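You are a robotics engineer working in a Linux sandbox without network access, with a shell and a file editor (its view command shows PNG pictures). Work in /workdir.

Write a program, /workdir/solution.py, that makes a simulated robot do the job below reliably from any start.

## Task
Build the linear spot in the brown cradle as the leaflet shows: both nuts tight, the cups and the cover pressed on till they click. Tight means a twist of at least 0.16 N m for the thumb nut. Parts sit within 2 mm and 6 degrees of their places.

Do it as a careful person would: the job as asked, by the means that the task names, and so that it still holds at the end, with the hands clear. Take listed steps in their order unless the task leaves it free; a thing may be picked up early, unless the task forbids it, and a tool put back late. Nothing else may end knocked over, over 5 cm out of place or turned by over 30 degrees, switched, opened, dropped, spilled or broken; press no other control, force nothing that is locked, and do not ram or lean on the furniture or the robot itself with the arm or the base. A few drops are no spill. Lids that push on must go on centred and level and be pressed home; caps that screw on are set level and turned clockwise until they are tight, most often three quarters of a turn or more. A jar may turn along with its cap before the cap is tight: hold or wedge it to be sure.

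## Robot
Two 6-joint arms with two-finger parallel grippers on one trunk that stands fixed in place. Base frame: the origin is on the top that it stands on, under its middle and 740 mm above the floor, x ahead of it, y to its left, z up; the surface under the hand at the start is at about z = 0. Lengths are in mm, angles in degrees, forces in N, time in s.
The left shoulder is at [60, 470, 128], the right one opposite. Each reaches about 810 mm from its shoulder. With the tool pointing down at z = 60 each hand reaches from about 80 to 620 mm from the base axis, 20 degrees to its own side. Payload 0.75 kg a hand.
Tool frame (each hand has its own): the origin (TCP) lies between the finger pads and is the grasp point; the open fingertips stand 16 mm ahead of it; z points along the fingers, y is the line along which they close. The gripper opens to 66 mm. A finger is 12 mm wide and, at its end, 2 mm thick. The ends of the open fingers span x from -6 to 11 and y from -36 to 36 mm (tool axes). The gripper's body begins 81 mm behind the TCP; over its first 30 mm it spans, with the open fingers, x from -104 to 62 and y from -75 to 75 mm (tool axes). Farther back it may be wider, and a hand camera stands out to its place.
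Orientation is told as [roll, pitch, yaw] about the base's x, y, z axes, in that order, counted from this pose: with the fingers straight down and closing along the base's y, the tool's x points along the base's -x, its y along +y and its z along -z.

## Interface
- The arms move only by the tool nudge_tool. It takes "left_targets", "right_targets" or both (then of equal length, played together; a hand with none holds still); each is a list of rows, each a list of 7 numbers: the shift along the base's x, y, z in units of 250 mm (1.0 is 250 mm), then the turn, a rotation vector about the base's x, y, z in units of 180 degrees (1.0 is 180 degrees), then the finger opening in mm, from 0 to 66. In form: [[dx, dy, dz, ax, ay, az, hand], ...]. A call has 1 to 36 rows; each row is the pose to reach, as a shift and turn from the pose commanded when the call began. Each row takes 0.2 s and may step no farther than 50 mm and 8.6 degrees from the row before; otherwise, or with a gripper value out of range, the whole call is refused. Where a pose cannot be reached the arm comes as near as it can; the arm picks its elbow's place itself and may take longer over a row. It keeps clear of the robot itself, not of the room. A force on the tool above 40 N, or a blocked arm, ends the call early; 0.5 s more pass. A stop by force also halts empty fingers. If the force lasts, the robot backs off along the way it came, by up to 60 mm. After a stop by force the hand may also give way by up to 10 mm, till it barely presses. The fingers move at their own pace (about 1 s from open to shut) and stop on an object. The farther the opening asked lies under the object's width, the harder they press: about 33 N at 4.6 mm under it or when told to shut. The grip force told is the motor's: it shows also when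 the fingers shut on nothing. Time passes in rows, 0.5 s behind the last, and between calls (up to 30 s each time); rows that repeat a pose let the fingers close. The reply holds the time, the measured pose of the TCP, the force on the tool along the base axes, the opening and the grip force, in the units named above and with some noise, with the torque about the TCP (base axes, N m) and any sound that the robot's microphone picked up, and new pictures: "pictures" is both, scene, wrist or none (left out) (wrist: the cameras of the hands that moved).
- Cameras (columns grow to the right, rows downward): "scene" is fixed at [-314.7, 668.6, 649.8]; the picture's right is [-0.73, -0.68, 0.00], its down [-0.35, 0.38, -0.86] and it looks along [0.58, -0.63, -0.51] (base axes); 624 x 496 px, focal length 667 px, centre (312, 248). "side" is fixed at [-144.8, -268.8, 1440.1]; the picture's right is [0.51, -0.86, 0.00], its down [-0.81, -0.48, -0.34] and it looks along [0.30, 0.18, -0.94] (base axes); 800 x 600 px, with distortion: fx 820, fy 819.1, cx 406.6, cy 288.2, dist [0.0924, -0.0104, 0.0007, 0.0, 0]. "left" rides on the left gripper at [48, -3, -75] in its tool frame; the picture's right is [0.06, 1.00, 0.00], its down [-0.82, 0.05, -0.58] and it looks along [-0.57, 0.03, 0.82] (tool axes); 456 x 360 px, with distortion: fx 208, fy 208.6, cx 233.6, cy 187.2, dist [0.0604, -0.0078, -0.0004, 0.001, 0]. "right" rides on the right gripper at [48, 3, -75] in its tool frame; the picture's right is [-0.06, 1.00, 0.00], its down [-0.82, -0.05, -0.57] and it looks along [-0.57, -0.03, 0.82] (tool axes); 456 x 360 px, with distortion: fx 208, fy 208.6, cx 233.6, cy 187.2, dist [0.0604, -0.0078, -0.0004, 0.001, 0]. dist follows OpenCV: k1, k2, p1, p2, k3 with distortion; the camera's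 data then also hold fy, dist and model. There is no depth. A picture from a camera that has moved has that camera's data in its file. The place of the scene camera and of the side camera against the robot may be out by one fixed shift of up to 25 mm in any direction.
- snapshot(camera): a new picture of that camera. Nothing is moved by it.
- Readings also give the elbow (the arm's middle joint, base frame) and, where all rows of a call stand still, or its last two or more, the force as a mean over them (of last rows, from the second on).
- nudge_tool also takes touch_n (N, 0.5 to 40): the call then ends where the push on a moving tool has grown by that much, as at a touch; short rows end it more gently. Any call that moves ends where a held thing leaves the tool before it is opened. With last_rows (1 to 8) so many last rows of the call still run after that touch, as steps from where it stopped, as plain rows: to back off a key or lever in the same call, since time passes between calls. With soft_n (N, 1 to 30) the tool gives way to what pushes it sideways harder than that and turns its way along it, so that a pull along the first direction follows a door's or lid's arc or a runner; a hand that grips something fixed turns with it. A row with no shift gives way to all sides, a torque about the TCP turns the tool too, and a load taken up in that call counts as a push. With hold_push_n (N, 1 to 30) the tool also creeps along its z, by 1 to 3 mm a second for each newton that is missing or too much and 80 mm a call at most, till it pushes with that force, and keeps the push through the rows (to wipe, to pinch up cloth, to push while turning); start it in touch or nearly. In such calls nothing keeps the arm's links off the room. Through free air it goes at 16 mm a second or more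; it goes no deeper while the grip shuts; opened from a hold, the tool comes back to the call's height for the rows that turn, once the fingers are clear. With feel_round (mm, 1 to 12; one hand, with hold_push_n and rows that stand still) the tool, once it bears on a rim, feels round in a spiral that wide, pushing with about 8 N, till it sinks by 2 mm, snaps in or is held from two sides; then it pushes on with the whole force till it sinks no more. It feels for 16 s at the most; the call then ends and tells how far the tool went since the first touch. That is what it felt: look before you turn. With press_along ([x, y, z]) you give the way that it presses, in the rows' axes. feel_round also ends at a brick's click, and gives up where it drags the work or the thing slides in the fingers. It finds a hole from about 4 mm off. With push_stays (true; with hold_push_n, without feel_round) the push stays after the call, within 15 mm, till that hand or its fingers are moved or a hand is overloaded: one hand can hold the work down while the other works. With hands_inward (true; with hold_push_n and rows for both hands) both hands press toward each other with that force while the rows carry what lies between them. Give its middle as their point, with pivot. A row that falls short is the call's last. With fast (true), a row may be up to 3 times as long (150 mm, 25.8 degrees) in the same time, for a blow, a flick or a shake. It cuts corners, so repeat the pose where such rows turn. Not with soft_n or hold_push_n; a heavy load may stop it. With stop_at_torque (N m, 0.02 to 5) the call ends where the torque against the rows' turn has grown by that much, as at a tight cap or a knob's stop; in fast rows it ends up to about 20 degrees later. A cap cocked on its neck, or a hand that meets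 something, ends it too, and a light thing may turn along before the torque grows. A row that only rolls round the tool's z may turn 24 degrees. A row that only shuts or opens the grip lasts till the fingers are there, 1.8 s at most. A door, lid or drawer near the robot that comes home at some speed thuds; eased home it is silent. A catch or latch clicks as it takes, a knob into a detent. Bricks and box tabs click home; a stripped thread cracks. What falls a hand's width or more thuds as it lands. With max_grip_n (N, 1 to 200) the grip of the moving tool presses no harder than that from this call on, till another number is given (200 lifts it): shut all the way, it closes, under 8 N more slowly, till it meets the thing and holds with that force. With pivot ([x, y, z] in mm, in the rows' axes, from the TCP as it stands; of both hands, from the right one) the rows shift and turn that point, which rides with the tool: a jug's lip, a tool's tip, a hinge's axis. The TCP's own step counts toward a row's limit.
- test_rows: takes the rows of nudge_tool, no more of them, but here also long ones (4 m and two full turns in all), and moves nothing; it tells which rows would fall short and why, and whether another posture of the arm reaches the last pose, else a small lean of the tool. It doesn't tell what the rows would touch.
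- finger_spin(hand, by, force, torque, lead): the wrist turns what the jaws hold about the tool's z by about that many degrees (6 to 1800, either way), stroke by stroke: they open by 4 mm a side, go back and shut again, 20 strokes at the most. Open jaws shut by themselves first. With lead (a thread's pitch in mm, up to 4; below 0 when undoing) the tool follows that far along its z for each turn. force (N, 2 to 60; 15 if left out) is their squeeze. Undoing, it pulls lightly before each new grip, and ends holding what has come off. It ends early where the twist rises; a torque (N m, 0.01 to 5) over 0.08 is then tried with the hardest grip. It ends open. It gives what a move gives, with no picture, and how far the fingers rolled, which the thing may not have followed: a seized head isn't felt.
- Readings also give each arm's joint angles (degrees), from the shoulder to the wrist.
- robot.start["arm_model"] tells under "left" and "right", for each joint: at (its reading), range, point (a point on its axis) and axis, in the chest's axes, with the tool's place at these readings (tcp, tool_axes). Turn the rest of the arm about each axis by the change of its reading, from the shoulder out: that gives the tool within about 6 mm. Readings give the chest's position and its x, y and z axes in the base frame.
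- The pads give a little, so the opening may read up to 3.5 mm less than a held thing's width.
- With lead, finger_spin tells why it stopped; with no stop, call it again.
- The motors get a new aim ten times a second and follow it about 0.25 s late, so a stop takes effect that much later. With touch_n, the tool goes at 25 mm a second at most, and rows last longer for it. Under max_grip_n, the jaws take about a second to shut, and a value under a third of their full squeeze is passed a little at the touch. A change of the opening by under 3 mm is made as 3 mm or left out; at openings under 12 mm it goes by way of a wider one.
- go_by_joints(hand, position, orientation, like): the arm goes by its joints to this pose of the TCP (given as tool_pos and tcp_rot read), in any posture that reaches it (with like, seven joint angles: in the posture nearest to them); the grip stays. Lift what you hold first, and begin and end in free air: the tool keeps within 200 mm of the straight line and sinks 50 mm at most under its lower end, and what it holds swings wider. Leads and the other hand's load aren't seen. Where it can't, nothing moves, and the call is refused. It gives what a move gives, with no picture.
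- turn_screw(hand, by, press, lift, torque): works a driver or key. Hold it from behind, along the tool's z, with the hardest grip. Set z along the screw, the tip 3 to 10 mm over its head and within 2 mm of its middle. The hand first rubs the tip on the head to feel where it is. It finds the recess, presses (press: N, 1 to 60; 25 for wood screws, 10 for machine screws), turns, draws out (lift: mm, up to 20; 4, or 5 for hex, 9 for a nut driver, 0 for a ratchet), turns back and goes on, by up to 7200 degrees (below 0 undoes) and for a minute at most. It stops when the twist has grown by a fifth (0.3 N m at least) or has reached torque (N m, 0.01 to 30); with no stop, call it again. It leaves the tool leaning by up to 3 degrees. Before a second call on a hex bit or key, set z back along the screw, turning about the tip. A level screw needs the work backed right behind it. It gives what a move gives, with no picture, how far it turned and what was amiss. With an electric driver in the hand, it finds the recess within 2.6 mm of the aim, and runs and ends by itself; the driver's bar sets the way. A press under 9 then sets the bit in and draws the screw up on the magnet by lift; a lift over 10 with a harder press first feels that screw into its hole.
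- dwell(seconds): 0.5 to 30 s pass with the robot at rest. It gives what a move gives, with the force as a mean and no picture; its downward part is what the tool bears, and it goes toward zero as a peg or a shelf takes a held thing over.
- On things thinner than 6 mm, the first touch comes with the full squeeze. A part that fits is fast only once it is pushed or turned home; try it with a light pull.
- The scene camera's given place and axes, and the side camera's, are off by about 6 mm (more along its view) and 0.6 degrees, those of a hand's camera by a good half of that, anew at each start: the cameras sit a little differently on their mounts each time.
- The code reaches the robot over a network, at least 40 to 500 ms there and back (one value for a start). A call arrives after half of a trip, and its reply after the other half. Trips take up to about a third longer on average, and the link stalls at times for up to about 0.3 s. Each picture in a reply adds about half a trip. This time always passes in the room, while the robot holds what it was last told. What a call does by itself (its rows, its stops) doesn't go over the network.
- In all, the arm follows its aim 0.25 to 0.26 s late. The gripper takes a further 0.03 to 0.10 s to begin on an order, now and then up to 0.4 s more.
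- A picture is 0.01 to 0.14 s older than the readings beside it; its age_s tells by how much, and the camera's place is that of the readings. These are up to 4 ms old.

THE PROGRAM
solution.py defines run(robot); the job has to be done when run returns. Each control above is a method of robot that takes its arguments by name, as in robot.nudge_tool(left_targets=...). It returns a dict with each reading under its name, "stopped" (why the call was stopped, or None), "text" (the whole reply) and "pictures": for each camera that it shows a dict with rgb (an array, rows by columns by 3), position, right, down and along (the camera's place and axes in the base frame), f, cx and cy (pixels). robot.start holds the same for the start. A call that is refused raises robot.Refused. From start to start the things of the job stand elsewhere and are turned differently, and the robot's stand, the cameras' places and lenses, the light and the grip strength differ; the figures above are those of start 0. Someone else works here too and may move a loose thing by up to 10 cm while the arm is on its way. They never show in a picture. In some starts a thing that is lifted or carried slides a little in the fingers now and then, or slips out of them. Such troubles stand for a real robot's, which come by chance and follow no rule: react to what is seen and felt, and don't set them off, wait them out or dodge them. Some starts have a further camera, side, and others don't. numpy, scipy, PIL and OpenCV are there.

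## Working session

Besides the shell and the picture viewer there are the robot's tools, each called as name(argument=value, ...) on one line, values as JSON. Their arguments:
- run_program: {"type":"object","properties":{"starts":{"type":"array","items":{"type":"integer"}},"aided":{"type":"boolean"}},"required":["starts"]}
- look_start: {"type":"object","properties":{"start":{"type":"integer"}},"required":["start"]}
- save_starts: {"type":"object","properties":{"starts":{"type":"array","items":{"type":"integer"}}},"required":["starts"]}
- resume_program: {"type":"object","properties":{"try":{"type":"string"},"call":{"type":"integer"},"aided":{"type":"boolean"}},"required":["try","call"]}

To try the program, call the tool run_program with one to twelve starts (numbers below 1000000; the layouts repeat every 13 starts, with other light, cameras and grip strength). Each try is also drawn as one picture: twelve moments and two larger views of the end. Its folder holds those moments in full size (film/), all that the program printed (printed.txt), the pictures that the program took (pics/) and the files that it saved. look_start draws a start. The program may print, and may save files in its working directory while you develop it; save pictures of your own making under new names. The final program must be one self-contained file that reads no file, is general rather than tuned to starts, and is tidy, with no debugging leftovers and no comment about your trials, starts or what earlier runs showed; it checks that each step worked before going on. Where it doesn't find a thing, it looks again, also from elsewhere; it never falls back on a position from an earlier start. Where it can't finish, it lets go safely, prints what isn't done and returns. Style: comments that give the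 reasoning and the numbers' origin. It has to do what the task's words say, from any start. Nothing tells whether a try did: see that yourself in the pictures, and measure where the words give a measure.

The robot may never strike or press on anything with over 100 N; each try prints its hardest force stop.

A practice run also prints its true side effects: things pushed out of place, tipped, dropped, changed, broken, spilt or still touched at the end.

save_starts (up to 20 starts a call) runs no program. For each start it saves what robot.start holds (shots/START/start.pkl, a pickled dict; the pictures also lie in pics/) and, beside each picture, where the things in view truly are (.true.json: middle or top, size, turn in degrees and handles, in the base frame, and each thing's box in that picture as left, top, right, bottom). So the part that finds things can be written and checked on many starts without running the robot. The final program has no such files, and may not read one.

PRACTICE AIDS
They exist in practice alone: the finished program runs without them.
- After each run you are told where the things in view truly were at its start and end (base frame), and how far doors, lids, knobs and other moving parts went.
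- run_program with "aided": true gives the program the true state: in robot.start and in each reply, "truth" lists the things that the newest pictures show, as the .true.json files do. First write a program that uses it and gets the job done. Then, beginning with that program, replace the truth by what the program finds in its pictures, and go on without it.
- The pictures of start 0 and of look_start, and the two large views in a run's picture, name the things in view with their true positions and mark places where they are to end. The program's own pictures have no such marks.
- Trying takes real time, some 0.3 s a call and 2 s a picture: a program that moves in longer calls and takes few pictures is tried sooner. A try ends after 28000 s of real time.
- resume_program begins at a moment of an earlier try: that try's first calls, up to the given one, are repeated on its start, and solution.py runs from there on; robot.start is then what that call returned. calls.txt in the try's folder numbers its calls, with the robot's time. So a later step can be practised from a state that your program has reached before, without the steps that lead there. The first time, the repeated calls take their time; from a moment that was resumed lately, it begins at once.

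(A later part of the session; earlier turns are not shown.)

```bash
cd /workdir/dev; cat src/c_arm.py src/d_parts.py src/e_calib.py
```

```text
# --------------------------------------------------------------------------------------
# The arm's geometry. Link lengths are those that reproduce the pose readings from the joint
# readings. The true arm differs from the read one by 18 constant errors, fitted anew in each run.
# --------------------------------------------------------------------------------------
UPPER_ARM, FOREARM, HAND = np.array([59.55, 0.0, 300.0]), 300.0, 199.75
LINKS = (('z', shift(0)), ('y', shift(0)), ('y', shift(UPPER_ARM)),
         ('z', shift(0)), ('y', shift(0, 0, FOREARM)), ('z', shift(0, 0, HAND)))
FINGERS_DOWN = np.diag([-1.0, 1.0, -1.0, 1.0])
# Standard errors before any picture: shoulder pose, joint zeros, camera mount (task's figures).
ARM_DOUBT = np.r_[2, 2, 3, np.array([0.4, 0.4, 0.2, 1, 1, 1, 3, 3, 3]) * DEG, 4, 4, 4, [0.3 * DEG] * 3]

# A finger's outline, triangulated from the hand's camera (tool axes; y from the pad outward).
BLADE = np.array([(7.3, 2.2, 17.3), (7.3, 0.2, 17.3), (-2.3, 0.2, 16.5), (-20, 4.7, -40),
                  (-26, 6.3, -60), (25, 8, -50), (21, 21, -40)])
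KNUCKLE = np.array([(20.5, 12, -36), (20.5, 45, -36), (25, 8, -50), (-26, 6.3, -60), (-26, 90, -60)])
# Balls (x, y, z, radius) that fill the gripper's body as the task gives it: rail, camera, housing, wrist.
BODY = np.array([(0, -52, -98, 27), (0, 0, -100, 36), (0, 52, -98, 27), (44, 0, -92, 20), (-45, 0, -108, 30),
                 (-78, 0, -108, 31), (-70, 0, -138, 33), (0, 0, -145, 45), (0, 0, -190, 45)], float)
GLOBE = unit([(x, y, z) for x in range(-2, 3) for y in range(-2, 3) for z in range(-2, 3) if x or y or z])


def moved(pose, balls):
    return np.c_[carry(pose, balls[:, :3]), balls[:, 3]]


def finger_hulls(opening):
    """Blade and knuckle of each finger, with points along the edges since the lens bends them."""
    part = np.linspace(0, 1, 8)[:, None, None, None]
    hulls = [(corners + (0, opening / 2, 0)) * (1, sign, 1) for sign in (1, -1) for corners in (BLADE, KNUCKLE)]
    return [(hull[:, None] * part + hull[None] * (1 - part)).reshape(-1, 3) for hull in hulls]


def hand_balls(opening):
    """The blades' three long edges as points, the knuckles and the body as balls."""
    part = np.array([0, 0.1, 0.2, 0.35, 0.5, 0.7, 1])[:, None]
    finger = np.vstack([BLADE[a] + part * (BLADE[b] - BLADE[a]) for a, b in ((0, 6), (1, 5), (2, 3))])
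    finger = np.vstack([np.c_[finger, np.zeros(len(finger))], (0, 22, -58, 24)]) + (0, opening / 2, 0, 0)
    return np.vstack([finger, finger * (1, -1, 1, 1), BODY])


def arm_balls(frames):
    """Base column, upper arm and forearm."""
    shoulder, elbow, wrist = (frames[joint][:3, 3] for joint in (1, 2, 4))
    links = ((shoulder * (1, 1, 0), shoulder, 80, 3), (shoulder, elbow, 62, 6), (elbow, wrist, 45, 7))
    return np.vstack([np.c_[np.linspace(a, b, count), np.full(count, radius)] for a, b, radius, count in links])


class Kinematics:
    def __init__(self, side, start):
        self.side = side
        self.sign = 1 if side == 'left' else -1
        self.shoulder = np.array([60.0, 470.0 * self.sign, 128.0])
        self.errors = np.zeros(18)
        self.other = self.table_colour = None
        self.mount = inverse(self.read_pose(start)) @ Picture(start['pictures'][side]).told

    def read_pose(self, reply):
        pose = shift(np.array(reply[self.side + '_tool_pos'], float))
        pose[:3, :3] = Rotation.from_euler('xyz', reply[self.side + '_tcp_rot'], degrees=True).as_matrix()
        return pose @ FINGERS_DOWN

    def read_angles(self, reply, pose=None):
        """The joint readings are rounded to 0.1 degree, so the finer pose reading sharpens them.
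        The third reading is a dummy joint; the left arm counts its upright axes backward."""
        angles = np.array(reply[self.side + '_joint angles'], float)[[0, 1, 3, 4, 5, 6]] * DEG
        angles = angles * [-self.sign, 1, 1, -self.sign, 1, -self.sign]
        frames = self.chain(angles, False)
        gap = difference(self.read_pose(reply) if pose is None else pose, frames[-1])
        slopes = self.motions(frames, frames[-1][:3, 3])
        weighted = slopes.T @ np.linalg.inv(spread(0.1, 0.05))
        return angles + np.linalg.solve(weighted @ slopes + np.eye(6) / (0.05 * DEG) ** 2, weighted @ gap)

    def chain(self, angles, true=True):
        """The frames of the six joints; the last is the tool's."""
        pose, frames = shift(self.shoulder), []
        if true:
            pose, angles = pose @ from_twist(self.errors[:6]), angles + self.errors[6:12]
        for (axis, link), angle in zip(LINKS, angles):
            pose = pose @ link @ turn(axis, angle)
            frames.append(pose)
        return frames

    def angles_for(self, tool, true=True):
        """Joint readings at which the tool has that pose, elbow up."""
        base = shift(self.shoulder) @ from_twist(self.errors[:6] * true)
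        tool = inverse(base) @ tool
        wrist = carry(tool, (0, 0, -HAND))
        upper, crook = np.linalg.norm(UPPER_ARM), math.atan2(UPPER_ARM[0], UPPER_ARM[2])
        bend = math.acos(np.clip((wrist @ wrist - upper ** 2 - FOREARM ** 2) / (2 * upper * FOREARM), -1, 1))
        waist = math.atan2(wrist[1], wrist[0])
        lean = (math.atan2(math.hypot(*wrist[:2]), wrist[2]) - crook
                - math.atan2(FOREARM * math.sin(bend), upper + FOREARM * math.cos(bend)))
        rest = inverse(turn('z', waist) @ turn('y', lean + bend + crook)) @ tool
        angles = np.array([waist, lean, bend + crook, math.atan2(rest[1, 2], rest[0, 2]),
                           math.acos(np.clip(rest[2, 2], -1, 1)), math.atan2(rest[2, 1], -rest[2, 0])])
        return wrap(angles - self.errors[6:12] * true)

    @staticmethod
    def motions(frames, point):
        """For a unit of each joint (columns): the shift of a point on the hand, and the turn."""
        axes = np.array([frame[:3, 2 if axis == 'z' else 1] for frame, (axis, _) in zip(frames, LINKS)])
        return np.c_[np.cross(axes, point - np.array(frames)[:, :3, 3]), axes].T

    def camera_on_tool(self):
        return self.mount @ from_twist(self.errors[12:])

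    def camera_motions(self, angles):
        """The twist of the hand's camera (base axes) for a unit of each of the 18 errors."""
        frames = self.chain(angles)
        return np.c_[adjoint(shift(self.shoulder)), self.motions(frames, np.zeros(3)),
                     adjoint(frames[-1] @ self.camera_on_tool())]


class HandPicture(Picture):
    """A picture by a hand's camera. It keeps the readings, so that its pose follows the calibration."""

    def __init__(self, arm, reply):
        super().__init__(reply['pictures'][arm.side])
        read = arm.read_pose(reply)
        read[:3, :3] = (self.told @ inverse(arm.mount))[:3, :3]             # told with more digits
        self.arm, self.angles = arm, arm.read_angles(reply, read)
        self.readings = {name: value for name, value in reply.items() if name != 'pictures'}
        self.place()
        self.mask_robot()

    def place(self):
        self.tool = self.arm.chain(self.angles)[-1]
        self.pose = self.tool @ self.arm.camera_on_tool()

    def mask_robot(self):
        """Hides the own fingers and the other arm. An uncalibrated mount is up to 14 pixels off."""
        margin = 2 if self.arm.errors.any() else 14
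        self.clear[:] = True
        for hull in finger_hulls(self.readings[self.arm.side + '_grip_width']):
            self.mask(carry(inverse(self.arm.camera_on_tool()), hull), margin)
        other = self.arm.other
        frames = other.chain(other.read_angles(self.readings))
        for hull in finger_hulls(self.readings[other.side + '_grip_width'])[::2]:
            self.mask(carry(inverse(self.pose) @ frames[-1], hull), margin)
        for *centre, radius in np.vstack([arm_balls(frames), moved(frames[-1], BODY)]):
            self.mask(carry(inverse(self.pose), centre) + radius * GLOBE, 0)

    def likeness(self, kind):
        """0 to 1 for each pixel: how much its colour, set against the table's, is that of a kind.
        A channel that is burnt out may be as bright as the kind needs."""
        smooth, (mean, width) = cv2.GaussianBlur(self.rgb, (0, 0), 0.7), TINTS[kind]
        colour = np.log((smooth + 5) / (self.arm.table_colour + 5))
        colour = np.where(smooth > 245, np.maximum(colour, mean[0] + np.array([mean[1], 0, -mean[2]])), colour)
        red, green, blue = cv2.split(colour.astype(np.float32))
        square = sum(((value - m) / w) ** 2 for value, m, w in zip((green, red - green, green - blue), mean, width))
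        return 1 / (1 + square ** 2)


# --------------------------------------------------------------------------------------
# The parts. Sizes were measured in close pictures. Each frame has its origin at the middle of
# the underside and its x along the part.
# --------------------------------------------------------------------------------------
PLATE_TOP = 10.0


def plate_shape(top, foot):
    return Shape().box(-145, 145, -40, 50, 0, PLATE_TOP, 2.0, top=top, foot=foot, upright=0)


def with_stops(shape):
    def stop(half, inner, outer):
        block = Shape().line((-half, outer, 18), (half, outer, 18), (0, -6, 0), (0, 0, -8))
        for x in (-half, half):
            block.line((x, inner, 18), (x, outer, 18), (-x, 0, 0), (0, 0, -8))
        return block.solid(-half, half, inner, outer, PLATE_TOP, 18)

    for angle in (0, math.pi):
        shape.join(stop(14, 115.5, 121.5), turn('z', angle + math.pi / 2))
        for x in (-85, 85):
            shape.join(stop(12, 20.5, 26.5), turn('z', angle) @ shift(x))
    return shape


def with_letters(shape):
    """The straight strokes of the print on the plate."""
    for x in (69.02, 61.19, 57.78, 51.86, 48.40, 30.49, 9.18, -11.64, -48.02, -56.53, -64.35):
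        for side in (-0.92, 0.92):
            shape.line((x + side, 37, PLATE_TOP), (x + side, 45.8, PLATE_TOP), (-2 * side, 0, 0), (4 * side, 0, 0), 0, 0.5)
    bars = {45.8: ((64, 70), (42.5, 49), (-54.3, -47.5), (-62.3, -56), (-70.2, -64)),
            37.0: ((42.7, 49), (-15.5, -8), (-54, -47.5), (3.5, 9.5), (25, 31), (-32.5, -27))}
    for y, spans in bars.items():
        inward = 1.5 * np.sign(41.4 - y)
        for x0, x1 in spans:
            shape.line((x0, y, PLATE_TOP), (x1, y, PLATE_TOP), (0, inward, 0), (0, -3 * inward, 0))
    return shape


STUDS, CELLS, TABS = (-98, 98), (-64, -32, 0, 32, 64), (-127.2, 127.2)


def sink_shape():
    """The fins hide the foot's edge. The studs' tapered tips, the ledges and the tabs have little contrast."""
    shape = Shape().box(-113.3, 113.3, -17.55, 17.55, 0, 29.6, foot=0, upright=0.3)
    for stud, angle in zip(STUDS, (0, math.pi)):
        shape.post(stud, 0, 2.6, 30, 52.5, top=0, foot=0.2)
        end = Shape().box(110, 135.2, -11, 11, 11.5, 14.9, top=0.3, foot=0, upright=0)
        shape.join(end.box(126, 128.5, -5.8, 5.8, 14.9, 28.5, top=0.5, foot=0, upright=0.5), turn('z', angle))
    return shape


def drilled(shape, places, radius, height, weight=1.0):
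    """The lower rim shows through a hole, which the solid would hide: only the upper one counts."""
    for x in places:
        shape.ring((x, 0, height), radius, 5, -height, 0, weight)
    return shape


def strip_shape():
    shape = drilled(Shape().box(-110, 110, -15, 15, 0, 1.6, foot=0), STUDS, 3.75, 1.6)
    for x in CELLS:
        shape.outline_of(x - 4, x + 4, -4, 4, 2.4, -2, -0.8, 0, 0.3)
    return shape


def lens_shape():
    shape = Shape().post(0, 0, 10.3, 6, 15, 0.3, foot=1).post(0, 0, 7.6, 0, 6, 0.3, top=0, foot=0.3, wall=0.3)
    shape.is_clear = True
    return shape


def cup_shape():
    """A tube whose wall is rounded off toward a thin rim."""
    shape = Shape().post(0, 0, 13.85, 0, 17.8, top=0).ring((0, 0, 20.4), 13.85, -1.8, -20, 2.6)
    return shape.post(0, 0, 12.1, 0, 20.4, top=0, foot=0, wall=0).ring((0, 0, 20.4), 12.1, 1.8, -20, 0, 0.5)


def clip_shape():
    """The frame is that of the orange body; the wire loop points along +x."""
    shape = Shape().box(-6.4, 6.4, -11, 11, 0, 16, 0.4)
    return shape.outline_of(-2.1, 2.1, -6.6, 6.6, 16, 4, -16).solid(6.4, 33, -7.5, 7.5, 1, 3)


SHAPES = {
    'cradle': with_letters(with_stops(plate_shape(0.15, 0))),      # the bevel blurs the outline
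    'rails': Shape().box(229, 241, -62, 62, 0, 14).box(369, 381, -62, 62, 0, 14),    # in the cradle's frame
    'leaflet': Shape().box(0, 2, -211, 211, 0, 298, top=0.5, foot=1.0, upright=1.0),
    'sink': sink_shape(),
    'bar': drilled(Shape().box(-110, 110, -15, 15, 0, 4), STUDS, 3.7, 4),
    'strip': strip_shape(),
    'carrier': drilled(drilled(Shape().box(-110, 110, -16, 16, 0, 8), STUDS, 3.5, 8), CELLS, 8.34, 8),
    'nut': drilled(Shape().post(0, 0, 11.0, 2.5, 14, top=0).ring((0, 0, 14), 10.5, -7, -2), [0], 3.25, 14),
    'lens': lens_shape(),
    'cup': cup_shape(),
    'clip': clip_shape(),
    'cover': drilled(Shape().box(-116.5, 116.5, -21.5, 21.5, 0, 38, 0.5), CELLS, 14.7, 38),
}
# The leaflet is an A3 board; its frame lies in its lower edge, with z up its face and x behind it.
LEAFLET_LEAN, LEAFLET_FOOT = 30.3 * DEG, 4.4
SIZES = {'sink': (226, 36, 30), 'bar': (220, 30, 4), 'strip': (220, 30, 1.6), 'carrier': (220, 32, 8),
         'nut': (22, 22, 14), 'lens': (20.6, 20.6, 15), 'cup': (27.6, 27.6, 20), 'clip': (12.8, 22, 16),
         'cover': (233, 43, 38), 'cradle': (290, 90, PLATE_TOP)}
ROUND, FLAT = ('nut', 'lens', 'cup'), ('bar', 'strip', 'carrier')
# Colour against the table's, in logarithms (brightness, red over green, green over blue): the
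# mean and the spread. Metal and gloss vary much in brightness.
TINTS = {'cradle': ((-0.35, 0.40, 0.24), (0.35, 0.13, 0.13)), 'sink': ((0.0, 0.11, -0.09), (0.8, 0.11, 0.075)),
         'bar': ((0.05, 0.50, 0.44), (0.7, 0.2, 0.16)), 'strip': ((0.07, -0.50, 0.32), (0.5, 0.28, 0.2)),
         'carrier': ((0.65, 0.09, 0.02), (0.3, 0.12, 0.1)), 'nut': ((0.15, 0.30, 0.95), (0.8, 0.22, 0.4)),
         'lens': ((0.47, 0.06, -0.05), (0.25, 0.1, 0.08)), 'cup': ((-1.8, 0.04, 0.0), (1.2, 0.3, 0.3)),
         'clip': ((-0.05, 0.66, 0.38), (0.6, 0.25, 0.3)), 'cover': ((0.62, 0.08, -0.02), (0.35, 0.12, 0.1))}


class Thing:
    def __init__(self, kind, pose, score=1.0):
        self.kind, self.pose, self.score, self.shape = kind, pose, score, SHAPES[kind]


def gather(things, weight=0.0):
    """Some things as one shape. The lenses' edges are too faint to count among the others."""
    shape = Shape()
    for thing in things:
        shape.join(thing.shape, thing.pose, weight * (not thing.shape.is_clear))
    return shape


# --------------------------------------------------------------------------------------
# Calibration: the cradle and the parts lie level on the table, so pictures of them from many
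# postures give both their places and each arm's errors.
# --------------------------------------------------------------------------------------
def plate_only(picture, cradle):
    """The picture reduced to the wooden patches on the plate's expected place, without stops,
    letters and thin rails."""
    patch = (cv2.GaussianBlur(picture.likeness('cradle'), (0, 0), 1.0) > 0.3).astype(np.uint8)
    outlines = cv2.findContours(cv2.morphologyEx(patch, cv2.MORPH_CLOSE, disc(4)),
                                cv2.RETR_EXTERNAL, cv2.CHAIN_APPROX_SIMPLE)[0]
    cv2.drawContours(patch, outlines, -1, 1, -1)
    labels = cv2.connectedComponents(cv2.morphologyEx(patch, cv2.MORPH_OPEN, disc(8)))[1]
    plate = [(x, y, PLATE_TOP) for x in range(-120, 121, 10) for y in (-20, 5, 30)]
    pixels = picture.project(carry(inverse(picture.pose) @ cradle.pose, plate))
    column, row = np.round(pixels[picture.shows(pixels)]).astype(int).T
    votes = np.bincount(labels[row, column], minlength=2)[1:]
    patch = np.isin(labels, 1 + np.nonzero(votes > 2)[0]).astype(np.float32)
    plain = copy.copy(picture)
    plain.rgb = np.dstack([cv2.GaussianBlur(patch, (0, 0), 1.0) * 200] * 3)
    return plain


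def calibrate(arms, pictures, cradle):
    """Uncalibrated, the cradle is up to 40 pixels off. Its patch, then its outline and stops, bring
    it within the 3 pixels in which no stroke of the print is mistaken for its neighbour."""
    for reaches in ((50, 30, 20, 10), (15, 8, 5)):
        adjust(arms, [(plate_only(picture, cradle), cradle, plate_shape(1, 1)) for picture in pictures], reaches)
        for picture in pictures:
            picture.place()
            picture.mask_robot()
    adjust(arms, [(picture, cradle, with_stops(plate_shape(1, 0))) for picture in pictures], (9, 6, 4, 2.5))
    return adjust(arms, [(picture, cradle, cradle.shape) for picture in pictures], (2.5, 1.5, 1.5))


def adjust(arms, sightings, reaches):
    """Gauss-Newton on the arms' errors and on each thing's x, y and yaw. A sighting is a picture,
    a thing and the shape to look for. Gives the share of the edges that were found."""
    things = list(dict.fromkeys(thing for _, thing, _ in sightings))
    pictures = dict.fromkeys(picture for picture, _, _ in sightings)
    weak = np.r_[ARM_DOUBT, ARM_DOUBT, [100, 100, 1] * len(things)] ** -2.0
    for reach in reaches:
        marks = [(Marks(picture, inverse(picture.pose) @ thing.pose, shape), thing) for picture, thing, shape in sightings]
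        marks = [(mark, thing) for mark, thing in marks if len(mark.points)]
        for mark, _ in marks:
            mark.search(reach + 1)
        for scale in np.geomspace(reach * 0.7, max(0.6, reach * 0.3), 4):
            normal, found = np.diag(weak), 0.0
            pull = -weak * np.r_[arms[0].errors, arms[1].errors, np.zeros(3 * len(things))]
            for mark, thing in marks:
                picture, to_thing = mark.picture, adjoint(inverse(thing.pose))
                info, push, fitting = mark.evidence(inverse(picture.pose) @ thing.pose, scale)
                # A picture is no better than its pose reading, however many edges it shows.
                at_tool = to_thing @ adjoint(picture.tool)
                soften = np.linalg.inv(np.eye(6) + info @ at_tool @ spread(0.12, 0.03) @ at_tool.T)
                slopes = np.zeros((6, len(weak)))
                first = 18 * arms.index(picture.arm)
                slopes[:, first:first + 18] = -to_thing @ picture.arm.camera_motions(picture.angles)
                slopes[[0, 1, 5], 36 + 3 * things.index(thing) + np.arange(3)] = 1
                normal += slopes.T @ soften @ info @ slopes
                pull += slopes.T @ soften @ push
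                found += fitting
            step = np.linalg.solve(normal, pull)
            arms[0].errors += step[:18]
            arms[1].errors += step[18:36]
            for thing, change in zip(things, step[36:].reshape(-1, 3)):
                thing.pose = thing.pose @ lying(*change)
            for picture in pictures:
                picture.place()
    return found / max(1.0, sum(mark.weights.sum() for mark, _ in marks))
```

```bash
cd /workdir/dev; cat src/f_motion.py src/g_find.py
```

```text
# --------------------------------------------------------------------------------------
# Moving an arm. All poses are true ones; they are turned into commands at the last moment.
# --------------------------------------------------------------------------------------
REACH = 588.0           # shoulder to wrist; the straight arm is 606 long
JOINT_LOW = np.array([-170, -100, 8, -170, 12, -170]) * DEG
JOINT_HIGH = np.array([170, 68, 170, 170, 122, 170]) * DEG
# Wrist, ends of the rail, camera housing (tool axes), and how near test_rows lets each come to the base's axis.
KEEP_OFF = np.array([(0, 0, -HAND, 148), (0, 52, -98, 142), (0, -52, -98, 142), (-78, 0, -108, 120)])
STIFFNESS = np.array([43, 250, 227, 37, 45, 20]) * 1000.0     # N mm for a radian of lead
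WEIGHTS = (5.8, 3.3, 4.4)       # N that the motors leave uncarried at elbow, wrist and hand
BAND = np.array([0.25, 0.40, 0.28, 0.14, 0.11, 0.29]) * DEG
BAND_PER_SAG = np.array([0, 0.3, 0.2, 0, 0, 0])
MOST_LEAD = np.array([9, 9, 9, 0.8, 0.8, 1.5]) * DEG       # at the wrist, about 3 N sideways
APPROACH = 30.0         # the straight way down to a grasp, clear of a small part
SWAY = 1.7              # mm at the hand; just enough to break the wrist loose


def hand_pose(position, heading, tilt=0.0, roll=0.0):
    """Fingers down, the camera looking toward `heading`, the fingertips leaning that way by `tilt`."""
    return shift(np.array(position, float)) @ turn('z', heading) @ turn('y', -tilt) @ turn('x', roll) @ FINGERS_DOWN


def span(kind, hold):
    """A part's size between the pads, given its pose in the tool."""
    return SIZES[kind][0 if abs(hold[1, 0]) > 0.7 else 1]


class Trouble(Exception):
    """A step did not work as planned."""


class Link:
    """The robot and its newest reply, which holds the readings of both arms."""

    def __init__(self, robot):
        self.robot, self.reply = robot, robot.start
        self.snaps = 0

    def call(self, name, **arguments):
        try:
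            self.reply = getattr(self.robot, name)(**arguments)
        except self.robot.Refused as refusal:
            raise Trouble(str(refusal))
        self.snaps += 'snap' in (self.reply.get('heard') or '')
        return self.reply


class Arm(Kinematics):
    """Each joint is a spring between command and link, with dry friction. So a command is the
    wanted angle, plus the spring's stretch under gravity and any wanted push, plus the friction's
    dead band in the way of travel."""

    def __init__(self, link, side):
        super().__init__(side, link.reply)
        self.link = link
        self.aim = self.read_pose(link.reply)           # the commanded pose, in the readings' terms
        self.lost = True                                # is that pose only an estimate?
        self.opening = 66.0
        self.held = self.hold = None                    # the part in the fingers, and its pose in the tool
        self.load = 0.0                                 # N, the weight of what the hand holds

    @property
    def angles(self):
        return self.read_angles(self.link.reply)

    @property
    def commanded(self):
        return self.angles_for(self.aim, False)

    @property
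    def tool(self):
        return self.chain(self.angles)[-1]

    @property
    def width(self):
        return self.link.reply[self.side + '_grip_width']

    def holds(self):
        """The pads give, so the opening reads about 1 mm under the part's width."""
        return abs(self.width - span(self.held.kind, self.hold) + 1.0) < 5

    def held_balls(self):
        return moved(self.hold, outline_balls(self.held.kind))

    def stretch(self, angles, force, point=(0, 0, 0)):
        """How far the commands must lead for the hand to exert a force at a point (tool axes)."""
        frames = self.chain(angles)
        return force @ self.motions(frames, carry(frames[-1], point))[:3] / STIFFNESS

    def sag(self, angles):
        frames = self.chain(angles)
        places = (frames[2][:3, 3], frames[4][:3, 3], carry(frames[5], (-10, 0, -120)), frames[5][:3, 3])
        torque = sum(weight * self.motions(frames, place)[2] * (np.arange(6) < joints)
                     for weight, place, joints in zip((*WEIGHTS, self.load), places, (2, 4, 6, 6)))
        return torque / STIFFNESS

    def rest(self, angles):
        """The command under which the arm stays where it is."""
        return angles + self.sag(angles)

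    def band(self, angles):
        return BAND + BAND_PER_SAG * np.abs(self.sag(angles))

    def strain(self, tool, spare=0.0):
        """0 for an easy posture, more toward a straight arm or a joint's end, infinite beyond."""
        points = carry(tool, KEEP_OFF[:, :3]) - self.shoulder
        length = np.linalg.norm(points[0])
        if length > REACH - spare or (np.hypot(*points.T[:2]) < KEEP_OFF[:, 3] + spare).any():
            return math.inf
        angles = self.angles_for(tool)
        room = np.minimum(angles - JOINT_LOW, JOINT_HIGH - angles) / DEG
        if room.min() < spare:
            return math.inf
        return (max(0.0, length - 540) / 25) ** 2 + (np.maximum(0, 1 - room / (15, 15, 15, 120, 12, 90)) ** 2).sum() * 3

    def raised(self, tool, height):
        """The pose lifted to at least that height, and drawn in as far as the reach demands."""
        tool = shift(0, 0, max(0.0, height - tool[2, 3])) @ tool
        wrist = carry(tool, (0, 0, -HAND)) - self.shoulder
        excess = math.hypot(*wrist[:2]) - math.sqrt((REACH - 1) ** 2 - wrist[2] ** 2)
        return shift(-unit(wrist * (1, 1, 0)) * max(0.0, excess)) @ tool

    def polar(self, tool):
        """Azimuth, radius and height about the shoulder, lean, and roll. Blending these keeps a
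        path within reach and the wrist's roll off its end stops."""
        x, y = tool[:2, 3] - self.shoulder[:2]
        azimuth = math.atan2(y, x)
        local = FINGERS_DOWN @ turn('z', -azimuth) @ tool
        lean = unit(np.cross(UP, local[:3, 2])) * math.acos(min(1.0, local[2, 2]))
        roll = yaw_of(inverse(from_twist(np.r_[0, 0, 0, lean])) @ local)
        return np.r_[azimuth, math.hypot(x, y), tool[2, 3], lean[:2], roll]

    def from_polar(self, polar):
        azimuth, radius, height, lean_x, lean_y, roll = polar
        return (lying(*self.shoulder[:2], azimuth, height) @ shift(radius) @ FINGERS_DOWN
                @ from_twist([0, 0, 0, lean_x, lean_y, 0]) @ turn('z', roll))

    def path(self, goal, start=None, step=28.0):
        """Poses for the rows to a goal, starting and ending gently."""
        a, b = self.polar(self.tool if start is None else start), self.polar(goal)
        change = b - a
        length = math.hypot(change[0] * max(a[1], b[1]), change[1], change[2])
        swing = abs(change[5] - change[0]) + math.hypot(*change[3:5]) * 1.5
        count = max(1, math.ceil(max(length / step, swing / (6 * DEG))))
        part = np.arange(1, count + 1) / count
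        return [self.from_polar(a + change * t) for t in part - 0.25 * np.sin(2 * math.pi * part) / (2 * math.pi)]

    def command(self, commands, opening=None, **options):
        """One call, with a row for each set of joint commands."""
        self.opening = self.opening if opening is None else float(np.clip(opening, 0, 66))
        aims = [self.chain(angles, False)[-1] for angles in commands] or [self.aim]
        rows = [[*difference(aim, self.aim) / np.repeat((250, math.pi), 3), self.opening] for aim in aims]
        options.setdefault('pictures', 'none')
        reply = self.link.call('nudge_tool', **{self.side + '_targets': np.array(rows).tolist()}, **options)
        self.aim = aims[-1]
        short = [name for name in reply if 'out of reach' in name]
        if reply['stopped'] or short:
            # A stop makes the measured pose the commanded one, under which the arm would sink.
            self.lost = True
            if reply['stopped']:
                self.aim = self.read_pose(reply)
            raise Trouble(reply['stopped'] or short[0])
        return reply

    def reset(self, tool):
        """Rows are relative, and the command is not told. Only this move sets it outright."""
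        aim = self.chain(self.rest(self.angles_for(tool)), False)[-1]
        orientation = Rotation.from_matrix((aim @ FINGERS_DOWN)[:3, :3]).as_euler('xyz', degrees=True)
        self.link.call('go_by_joints', hand=self.side, position=aim[:3, 3].tolist(), orientation=orientation.tolist())
        self.aim, self.lost = aim, False

    def follow(self, poses, opening=None, **options):
        """The arm trails by 0.25 s, so the last pose is held for two more rows. Then the lead is
        taken back, or the joints would creep on by it."""
        before, lead, commands = self.angles, np.zeros(6), []
        for pose in poses:
            angles = self.angles_for(pose)
            lead = np.clip(lead + 5 * (angles - before), -self.band(angles), self.band(angles))
            commands.append(self.rest(angles) + lead)
            before = angles
        commands += [commands[-1]] * 2 + [self.rest(before)]
        while len(commands) > 36:
            self.command(commands[:30], opening)
            commands = commands[30:]
        return self.command(commands, opening, **options)

    def go(self, goal, opening=None, step=28.0, **options):
        return self.follow(self.path(goal, step=step), opening, **options)

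    def look(self):
        """A row that stands still brings the joint readings with the picture; a snapshot does not."""
        return HandPicture(self, self.command([], pictures='wrist'))

    def grip(self, opening, **options):
        self.command([], opening, **options)
        return self.width

    def ease(self, commands, sway=0.0):
        """Blends into new commands. The wrist's joints stick, then jump by 1 to 2 mm at the hand;
        swayed in a shrinking spiral of so many mm they come to rest within 0.5 mm instead."""
        start = self.commanded
        count = max(4 if sway else 2, 1 + int(np.abs(commands - start).sum() / (3 * DEG)))
        rows = [start + (commands - start) * min(1, k / count) for k in range(1, max(count, 12 * bool(sway)) + 2)]
        for k, row in enumerate(rows[:12]):
            phase = (k + 0.5) * math.pi / 2
            row[3:] += np.array([math.sin(phase), math.cos(phase), math.cos(phase)]) * sway / HAND * (1 - k / 12)
        return self.command(rows)

    def relax(self, push=0.0):
        """Takes all lead off the joints, but for a downward push of so many N."""
        self.ease(self.rest(self.angles) + self.stretch(self.angles, -push * UP))

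    def offset(self, goal, point):
        """What a point of the hand (tool axes) lacks to its goal once the shoulder has swung it to
        the goal's height (x, y and turn about z), and the wrist's turns that would make it up."""
        frames = self.chain(self.angles)
        here = frames[-1] @ shift(np.array(point, float))
        slopes = self.motions(frames, here[:3, 3])
        level = (np.eye(6) - np.outer(slopes[:, 1], np.eye(6)[2]) / slopes[2, 1])[[0, 1, 5]]
        gap = level @ difference(goal @ shift(np.array(point, float)), here)
        return gap, np.r_[0, 0, 0, np.linalg.solve(level @ slopes[:, 3:], gap)]

    def steered(self, goal, point):
        """The commands with the wrist's moved on toward the goal's line. The three big joints are
        too coarse for this, and are left as they stick."""
        rest = self.rest(self.angles)
        return rest + np.clip(self.commanded + 0.65 * self.offset(goal, point)[1] - rest, -MOST_LEAD, MOST_LEAD)

    def settle(self, goal, point, within=0.5, twist=1.0 * DEG):
        """Lines a point of the hand up over its goal. Gives the mm by which it is still off."""
        for attempt in range(8):
            gap = self.offset(goal, point)[0]
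            if np.hypot(*gap[:2]) < within and abs(gap[2]) < twist:
                break
            if np.hypot(*gap[:2]) > 3.0 and attempt < 2:
                self.go(shift(0, 0, max(6.0, self.tool[2, 3] - goal[2, 3])) @ goal, step=4)
            else:
                self.ease(self.steered(goal, point), SWAY)
        return np.hypot(*self.offset(goal, point)[0][:2])

    def lower(self, goal, point, height=0.0, force=4.0, sway=SWAY):
        """Lets a point of the hand down by the shoulder to so many mm over its goal, or till it is
        held up with about that force. Above the goal the wrist keeps it in line; below, guides do.
        Gives the height reached."""
        before = math.inf
        for _ in range(20):
            angles = self.angles
            frames = self.chain(angles)
            here = carry(frames[-1], point)
            over, lever = here[2] - carry(goal, point)[2], -self.motions(frames, here)[2, 1]
            rest, band = self.rest(angles)[1], self.band(angles)[1]
            lead, most = self.commanded[1] - rest, band + force * lever / STIFFNESS[1]
            if over < height + 0.6 or (lead > most - 0.05 * DEG and before - over < 0.3):
                break
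            commands = self.steered(goal, point) if over > 0 else self.commanded
            lead = max(lead, 0.2 * band) + (0.6 + 0.6 * (over - height)) / lever
            commands[1], before = rest + min(lead, most), over
            self.ease(commands, sway)
        # With its lead left on, the shoulder would creep on by 0.3 mm a second.
        self.ease(self.commanded - np.eye(6)[1] * lead)
        return carry(self.tool, point)[2] - carry(goal, point)[2]

    def roll(self, angle, step, **options):
        """Turns the last joint alone to an angle, by so much a row. Gives the torque against it."""
        start = self.commanded
        count = max(1, math.ceil(abs(angle - start[5]) / step))
        rows = [start + np.eye(6)[5] * (angle - start[5]) * k / count for k in range(1, count + 1)]
        return self.command(rows + rows[-1:] * 2, **options)[self.side + '_wrist_torque'][2]

    def push(self, point):
        """Loads the joints' springs just as a downward force at the point needs, so the hand does
        not lean sideways on the work, by 3 N more each time till something snaps. The friction
        takes about 4 N of it, and 40 N stop the robot."""
        angles, start, snaps = self.angles, carry(self.tool, point), self.link.snaps
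        rest, lead, before = self.rest(angles), self.stretch(angles, -UP, point), 0.0
        for force in range(12, 43, 3):
            self.command([rest + lead * part for part in np.r_[np.linspace(before, force, 2 + (force - int(before)) // 2)[1:], force]])
            before = force
            note('  pushed', force, carry(self.tool, point) - start, self.width, self.link.reply[self.side + '_wrist_force'])
            if self.link.snaps > snaps or np.linalg.norm(carry(self.tool, point) - start) > 9:
                break
        self.command([rest + lead * part for part in np.linspace(before, 0, 7)[1:]])

    def rise(self, height=APPROACH):
        """Straight up and out of the work, where a lost command can be set anew."""
        self.go(self.raised(self.tool, self.tool[2, 3] + height), step=8)
        if self.lost:
            self.reset(self.tool)


# --------------------------------------------------------------------------------------
# Finding things: colour proposes places in a view from above, the fit of the edges decides.
# --------------------------------------------------------------------------------------
class TopView:
    CELL = 2.0

    def __init__(self, pictures, low=(-80, -660), high=(760, 660)):
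        self.pictures = pictures
        self.grid = np.dstack(np.meshgrid(*map(np.arange, low, high, [self.CELL] * 2), indexing='ij'))

    def likeness(self, kind, height):
        """The pictures' mean on a level plane, with near and steep views counting most."""
        points = np.dstack([self.grid, np.full(self.grid.shape[:2], height)])
        total, weights = np.zeros(points.shape[:2]), np.full(points.shape[:2], 1e-4)
        for picture in self.pictures:
            near = np.linalg.norm(self.grid - picture.pose[:2, 3], axis=2) < 450
            if near.any():
                rows, columns = np.nonzero(near)
                window = np.s_[rows.min():rows.max() + 1, columns.min():columns.max() + 1]
                local = carry(inverse(picture.pose), points[window])
                pixels = picture.project(local)
                weight = picture.shows(pixels) * ((picture.pose[2, 3] - height) * 200 / (local ** 2).sum(2)) ** 2
                total[window] += weight * picture.sample(pixels, picture.likeness(kind))
                weights[window] += weight
        return (total / weights).astype(np.float32)

    def peaks(self, image, length, width, count, is_round=False):
        """The best places for a patch that is filled, and empty for 8 mm around it."""
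        half = int((math.hypot(length, width) / 2 + 12) / self.CELL)
        offsets = np.dstack(np.mgrid[-half:half + 1, -half:half + 1]) * self.CELL
        yaws = [0.0] if is_round else np.arange(0, 180, 3 if length > 100 else 15) * DEG
        best, best_yaw = np.full(image.shape, -1.0), np.zeros(image.shape)
        for yaw in yaws:
            local = np.abs(offsets @ turn('z', yaw)[:2, :2])
            out = np.linalg.norm(local, axis=2) - width / 2 if is_round else (local - (length / 2, width / 2)).max(2)
            inside, around = out < 0, (out > 2) & (out < 10)
            response = cv2.filter2D(image, -1, inside / inside.sum() - 0.8 * around / around.sum())
            best_yaw[response > best] = yaw
            best = np.maximum(best, response)
        found = []
        for _ in range(count):
            at = np.unravel_index(best.argmax(), best.shape)
            if best[at] > 0.08:
                found.append((float(best[at]), lying(*self.grid[at], best_yaw[at])))
            best[np.linalg.norm(self.grid - self.grid[at], axis=2) < max(18, 0.6 * width)] = 0
        return found

    def cradle(self):
        """The plate's middle is 5 mm off the cradle's origin; its lettered side faces the robot."""
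        for _, pose in self.peaks(self.likeness('cradle', PLATE_TOP), *SIZES['cradle'][:2], 1):
            return pose @ turn('z', math.pi * (pose[0, 1] > 0)) @ shift(0, -5)

    def leaflet(self):
        """Its lower edge is the only straight one of 420 mm with white behind and table before it."""
        white = cv2.morphologyEx(self.likeness('cover', LEAFLET_FOOT), cv2.MORPH_CLOSE, disc(4))
        offsets = np.dstack(np.mgrid[-50:51, -115:116]) * self.CELL
        found = []
        for yaw in np.arange(-20, 21, 2) * DEG:
            x, y = np.moveaxis(offsets @ turn('z', yaw)[:2, :2], 2, 0)
            inside = (np.abs(y) < 211) & (x > 0) & (x < 20)
            around = (np.abs(y) < 228) & (x > -16) & (x < 20) & ~inside
            response = cv2.filter2D(white, -1, inside / inside.sum() - around / around.sum())
            at = np.unravel_index(response.argmax(), response.shape)
            found.append((response[at], *self.grid[at], yaw))
        return lying(*max(found)[1:], LEAFLET_FOOT) @ turn('y', LEAFLET_LEAN)

    def parts(self, kind, count, known):
        """Up to so many parts of a kind, outside the known solids. Flat ones may lie on the rails
        or, tilted, half on them."""
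        length, width, height = SIZES[kind]
        found = []
        for level in (0.0, 14.0) if kind in FLAT else (0.0,):
            image = self.likeness(kind, level + height * (0.6 if kind == 'cup' else 1))
            for colour, pose in self.peaks(image, length, width, count + 8, kind in ROUND):
                if known.distance(carry(pose, (0, 0, level + height * 0.6))) > min(width, height) * 0.3:
                    thing = self.fitted(kind, shift(0, 0, level) @ pose, known)
                    found.append((thing.score * min(1.0, colour / 0.4) ** 0.5, thing))
        things = []
        for merit, thing in sorted(found, key=lambda entry: -entry[0]):
            if length > 100 and merit > 0.3 and not things:
                # Colour says little about the place along a long part.
                thing = max((self.fitted(kind, thing.pose @ shift(x), known) for x in range(-24, 25, 8)),
                            key=lambda other: other.score)
            apart = all(np.linalg.norm(thing.pose[:2, 3] - other.pose[:2, 3]) > 0.8 * width for other in things)
            if apart and len(things) < count and merit > 0.3 and thing.score > 0.62:
                things.append(thing)
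        return things

    def fitted(self, kind, guess, known):
        views = views_of(self.pictures, guess)
        doubt = spread((4, 4, 5), (2, 4, 2)) if SIZES[kind][0] > 100 else spread((4, 4, 2), (1, 1, 10))
        fit = Fit(views, SHAPES[kind], guess, doubt, (7, 4, 2.5, 1.5), known)
        pose = loop_outward(views, fit.pose) if kind == 'clip' else fit.pose
        return Thing(kind, pose, fit.score * min(1.0, fit.count / 30))


def views_of(pictures, pose, count=7):
    """The nearest pictures that show a place, each with its camera's pose."""
    shown = [picture for picture in pictures
             if picture.shows(picture.project(carry(inverse(picture.pose) @ pose, [(-10, 0, 5), (10, 0, 5)]))).any()]
    shown.sort(key=lambda picture: np.linalg.norm(picture.pose[:3, 3] - pose[:3, 3]))
    return [(picture, picture.pose) for picture in shown[:count]]


def loop_outward(views, pose):
    """A clip's body is the same both ways round. The wire shows as a line, dark or bright,
    against the table 2 mm to either side of it."""
    wires = np.array([[[(x, side * y, 2.0) for x in range(14, 31, 2)] for y in np.arange(3.5, 10.6, 0.5)] for side in (1, -1)])

    def contrast(guess):
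        lines = [0.0]
        for picture, camera in views:
            for wire in wires:
                pixels = picture.project(carry(inverse(camera) @ guess, wire))
                seen = picture.shows(pixels).all(0) & ~SHAPES['clip'].hides(wire[7] + UP * 2, (inverse(guess) @ camera)[:3, 3])
                if seen.sum() > 3:
                    across = picture.sample(pixels).mean(2)[:, seen].mean(1)
                    one, middle, two = across[:-8], across[4:-4], across[8:]
                    lines.append(np.maximum(np.minimum(one, two) - middle, middle - np.maximum(one, two)).max())
        return np.mean(lines)

    return max(pose, pose @ turn('z', math.pi), key=contrast)
```

```bash
cd /workdir/dev; cat src/h_plan.py h0.py y1.py
```

```text
# --------------------------------------------------------------------------------------
# Planning: what stands in the way, and how to reach, see and carry things past it.
# --------------------------------------------------------------------------------------
TIP = np.array([2.5, 0.0, 17.0])        # the middle of the fingers' ends, in the tool's axes
# The mast, and each arm's foot plate and column, as the pictures show them.
ROBOT = Shape().solid(-52, 52, -52, 52, 0, 45, True).solid(-36, 36, -36, 36, 0, 100, True).solid(-56, 24, -40, 40, 0, 900, True)
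for _y in (-470, 470):
    ROBOT.solid(-40, 160, _y - 100, _y + 100, 0, 22, True).solid(-20, 140, _y - 80, _y + 80, 0, 200, True)
# The height of the fingertips over a part's underside. They stay above what it is set on.
GRIP_HEIGHTS = {'sink': 14, 'bar': 0.8, 'strip': 0.0, 'carrier': 2, 'nut': 2.5, 'lens': 7.8, 'cup': 7, 'clip': 5, 'cover': 20}


def outline_balls(kind):
    """Points on a part's hull, for its way past other things."""
    length, width, height = SIZES[kind]
    ends = {'sink': (-135, 135), 'clip': (-6.4, 33)}.get(kind, (-length / 2, length / 2))
    along = np.linspace(*ends, 2 + int(length / 25))
    return np.array([(x, y, z, 0) for x in along for y in (-width / 2, width / 2) for z in (0, height)])


def turns_of(kind):
    """The turns that leave a part as it is."""
    return [turn('z', angle * DEG) for angle in range(0, 360, 15 if kind in ROUND else 360 if kind == 'clip' else 180)]


def grasps_of(thing, to_fit):
    """Tool poses in the part's frame, each with a cost. The pads stay upright; the tool leans only
    along them. Its tip's edge is level at 5 degrees. A nut to be fitted has to be on the roll axis.
    A clip may be fetched by its broad faces, but at its place there is no room for that."""
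    kind, height = thing.kind, GRIP_HEIGHTS[thing.kind]
    if kind == 'nut' and to_fit:
        return [(0.0, hand_pose((0, 0, height + TIP[2]), 0.0))]
    if kind in ('bar', 'strip') and thing.pose[2, 3] > 5:
        height = -2.0
    offsets = (0, -15, 15, -30, 30) if SIZES[kind][0] > 100 else (0,)
    headings = (0,) if kind != 'clip' else (0, 180) if to_fit else (0, 90, 180, 270)
    return [(abs(tilt - 5) / 12 + (offset / (12 if kind in ('sink', 'bar') else 20)) ** 2 + heading % 180 / 45,
             shift(offset, 0, height + 0.07 * abs(tilt - 5)) @ hand_pose((0, 0, 0), heading * DEG, tilt * DEG) @ shift(-TIP))
            for tilt in (-19, -11, -3, 5, 13, 21, 29) for offset in offsets for heading in headings]


# One arm's way to take a part from one pose to another without letting go. `gap` is the room
# between each open finger and the part.
Transfer = collections.namedtuple('Transfer', 'cost arm grasp source goal gap')


class Room:
    def __init__(self, arms):
        self.arms = arms
        self.fixed, self.built, self.loose = [], [], []
        self.failed = []                # tool poses at which a part could not be taken

    def things(self, without=None):
        return [thing for thing in self.fixed + self.built + self.loose if thing is not without]

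    def solids(self, without=None):
        shape = gather(self.things(without)).join(ROBOT, weight=0)
        for cradle in self.fixed[:1]:
            shape.join(Shape().solid(-145, 145, -40, 50, 0, PLATE_TOP), cradle.pose, 0)
        return shape

    @staticmethod
    def clearance(solids, poses, balls, others=None):
        """For each tool pose, the least gap from its balls to the solids and to the other balls."""
        poses = np.array(poses)
        centres = np.einsum('nij,mj->nmi', poses[:, :3, :3], balls[:, :3]) + poses[:, None, :3, 3]
        gaps = solids.distance(centres)
        for *centre, radius in () if others is None else others:
            gaps = np.minimum(gaps, np.linalg.norm(centres - centre, axis=2) - radius - 15)
        return (gaps - balls[:, 3]).min(1)

    @staticmethod
    def balls_of(arm):
        frames = arm.chain(arm.angles)
        balls = hand_balls(arm.opening) if arm.held is None else np.vstack([hand_balls(arm.width), arm.held_balls()])
        return np.vstack([moved(frames[-1], balls), arm_balls(frames)[3:]])

    def best_turns(self, arm, thing, grasps, pose, gaps, rise):
        """For each grasp, the cheapest of the part's equal turns at a pose: cost, pose, finger gap."""
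        solids = self.solids(thing)
        options = [(index, pose @ spin) for index in range(len(grasps)) for spin in turns_of(thing.kind)]
        strains = [max(arm.strain(shift(0, 0, z) @ at @ grasps[index][1], 2) for z in (0, rise)) for index, at in options]
        options = [(strain, *option) for strain, option in zip(strains, options) if strain < math.inf]
        best = [(math.inf, None, 0)] * len(grasps)
        for gap in gaps if options else ():
            tools = [at @ grasps[index][1] for _, index, at in options]
            balls = hand_balls(SIZES[thing.kind][1] + 2 * gap)
            fingers = self.clearance(solids, tools, balls[balls[:, 3] == 0])
            body = self.clearance(solids, tools, balls[balls[:, 3] > 0])
            for (strain, index, at), tool, finger, bulk in zip(options, tools, fingers, body):
                cost = strain + (gaps[0] - gap) / 3 + max(0, 7 - finger) ** 2 / 10 + max(0, 25 - bulk) ** 2 / 50
                cost += sum(2 for other in self.failed if math.dist(carry(tool, (20, 0, -100)), carry(other, (20, 0, -100))) < 12)
                if finger > -1.0 and bulk > 6 and cost < best[index][0]:
                    best[index] = (cost, at, gap)
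        return best

    def transfers(self, things, goals, rise, to_fit=True):
        """The cheapest direct transfer, or None, for each part (rows) and goal (columns)."""
        table = [[None] * len(goals) for _ in things]
        for arm in self.arms:
            grasps = grasps_of(things[0], to_fit)
            places = [self.best_turns(arm, things[0], grasps, goal, (3.0,), rise) for goal in goals]
            for row, thing in zip(table, things):
                picks = self.best_turns(arm, thing, grasps, thing.pose, (9.0, 6.0, 3.5), APPROACH)
                for column, place in enumerate(places):
                    for (extra, grasp), (pick_cost, source, gap), (cost, goal, _) in zip(grasps, picks, place):
                        cost = extra + pick_cost + 1.5 * cost
                        if cost < (row[column].cost if row[column] else math.inf):
                            row[column] = Transfer(cost, arm, grasp, source, goal, gap)
        return table

    def free_spots(self, thing):
        """Poses on the table with room round the part, at the eight places, 40 mm or more apart,
        that both arms reach best."""
        yaws = (0,) if thing.kind in ROUND else range(0, 360, 45)
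        spots = [lying(x, y, yaw * DEG) for x in range(100, 480, 15) for y in range(-450, 451, 15) for yaw in yaws]
        gaps = self.clearance(self.solids(thing), spots, outline_balls(thing.kind))
        costs = [max(np.linalg.norm(spot[:2, 3] - arm.shoulder[:2]) for arm in self.arms) + 6 * max(0, 35 - gap)
                 for spot, gap in zip(spots, gaps)]
        spots, places = [spots[index] for index in np.argsort(costs) if gaps[index] > 15], []
        for spot in spots:
            if len(places) < 8 and all(math.dist(spot[:2, 3], place) > 40 for place in places):
                places.append(tuple(spot[:2, 3]))
        return [spot for spot in spots if tuple(spot[:2, 3]) in places]

    def detour(self, thing, goal, rise):
        """A transfer to a place on the table from which a direct one is possible. Its cost is that of both."""
        spots = self.free_spots(thing)
        there = self.transfers([thing], spots, APPROACH, False)[0]
        onward = [row[0] for row in self.transfers([Thing(thing.kind, spot) for spot in spots], [goal], rise)]
        both = [first._replace(cost=first.cost + second.cost) for first, second in zip(there, onward) if first and second]
        return min(both, key=lambda transfer: transfer.cost, default=None)

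    def route(self, arm, goal, opening):
        """Poses from where the hand is to a goal: up, across and down. The way is as low as the
        things allow, so that what slips out does not fall far, but it clears a loose part that
        was moved unseen."""
        balls = hand_balls(max(opening, arm.width))
        if arm.held is not None:
            balls = np.vstack([hand_balls(arm.width), arm.held_balls()])
        solids, others, start = self.solids(arm.held), self.balls_of(arm.other), arm.tool
        ends = self.clearance(solids, [start, goal], balls, others)
        depth = start[2, 3] - moved(start, balls)[:, 2].min()
        best = (-math.inf, None)
        for height in (45, 70, 95, 125, 160, 200):
            up, over = arm.raised(start, height + depth), arm.raised(goal, height + depth)
            middle = (arm.polar(up) + arm.polar(over)) / 2
            for radius in (None, 400, 300):
                stops = [up, over] if radius is None else [up, arm.from_polar(np.r_[middle[0], radius, middle[2:]]), over]
                across = [pose for a, b in zip(stops, stops[1:]) for pose in arm.path(b, a, 12)]
                legs = (arm.path(up, start, 12), across, arm.path(goal, over, 12))
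                if any(arm.strain(pose, -3) == math.inf for leg in legs for pose in leg[::2]):
                    continue
                needed = (min(10, ends[0] - 2), min(10, ends.max()), min(10, ends[1] - 2))
                margin = min(self.clearance(solids, leg, balls, others).min() - need for leg, need in zip(legs, needed))
                if margin > best[0]:
                    stops = [start, *stops, goal]
                    best = (margin, [pose for a, b in zip(stops, stops[1:]) if np.abs(a - b).max() > 0.01
                                     for pose in arm.path(b, a)])
                if margin >= 0:
                    return best[1]
        if best[0] < -6:
            raise Trouble('no free way for the %s arm' % arm.side)
        return best[1]

    def viewpoint(self, arm, target, ways, distance, others=None, seed=0):
        """A tool pose from which the camera sees a point, clear of its own fingers and the other
        hand, as nearly as can be from one of the given directions and at the given distance."""
        others = self.balls_of(arm.other) if others is None else others
        random, options = np.random.default_rng(seed), []
        for _ in range(2500):
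            way = unit(ways[random.integers(len(ways))])
            toward = unit(way + random.normal(0, 0.25, 3))
            away = distance * random.uniform(0.9, 1.5)
            tilt, swing = random.uniform(-15, 45) * DEG, random.uniform(-math.pi, math.pi)
            tool = hand_pose((0, 0, 0), swing, tilt)
            camera = tool @ arm.camera_on_tool()
            x, y, z = -toward @ camera[:3, :3]
            # The part of the picture above the fingers, with a margin for the target's size.
            if z > 0 and abs(x / z) < 0.6 and -0.6 < y / z < -0.28:
                tool[:3, 3] = target + toward * away - camera[:3, 3]
                sight = target + toward * np.linspace(25, away, 12)[:, None]
                hidden = (np.linalg.norm(sight[:, None] - others[:, :3], axis=2) < others[:, 3] + 6).any()
                cost = arm.strain(tool, 3) / 3 + 12 * (1 - way @ toward) + 4 * (away / distance - 1) + abs(x / z)
                if tool[2, 3] > 62 and cost < math.inf and not hidden:
                    options.append((cost, tool))
        options.sort(key=lambda option: option[0])
        gaps = self.clearance(self.solids(), [tool for _, tool in options], hand_balls(66), others) if options else ()
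        return next((tool for (_, tool), gap in zip(options, gaps) if gap > 14), None)
import sys; sys.path.insert(0,'/workdir/dev')
import importlib, shutil, os, time
shutil.copy('/workdir/dev/sol.py','sol.py');sys.path.insert(0,os.getcwd())
from sol import *
from rec import *
real=sys.stdout;sys.stdout = open('out.txt', 'w', buffering=1)
def drive(R,job,fresh,last='cover',limit=3):
  advance=Job.advance;t0=time.time();fails={}
  class Enough(Exception):pass
  def adv(self,kind):
    R.tag=kind;R.keep(str(R.n),job)
    try:advance(self,kind)
    except Trouble:
      fails[kind]=fails.get(kind,0)+1
      if fails[kind]>limit:print(traceback.format_exc());raise Enough()
      raise
    finally:print('   real',round(time.time()-t0),'cpu',round(time.process_time()))
  Job.advance=adv
  try:
    if fresh:job.survey()
    else:
      for t in job.room.things():t.shape=SHAPES[t.kind]
    for kind in STEPS:
      if job.goals(kind):job.finish(kind)
      if kind==last:break
    R.keep('end',job)
    for arm in job.arms:job.park(arm)
  except Exception: print(traceback.format_exc())
  finally:
    R.save();print('built',len(job.room.built),'troubles',fails,'t',round(job.link.reply['t']),'real',round(time.time()-t0),file=real)
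def run(robot):
  R=Rec(robot);job=Job(R);drive(R,job,True)
```

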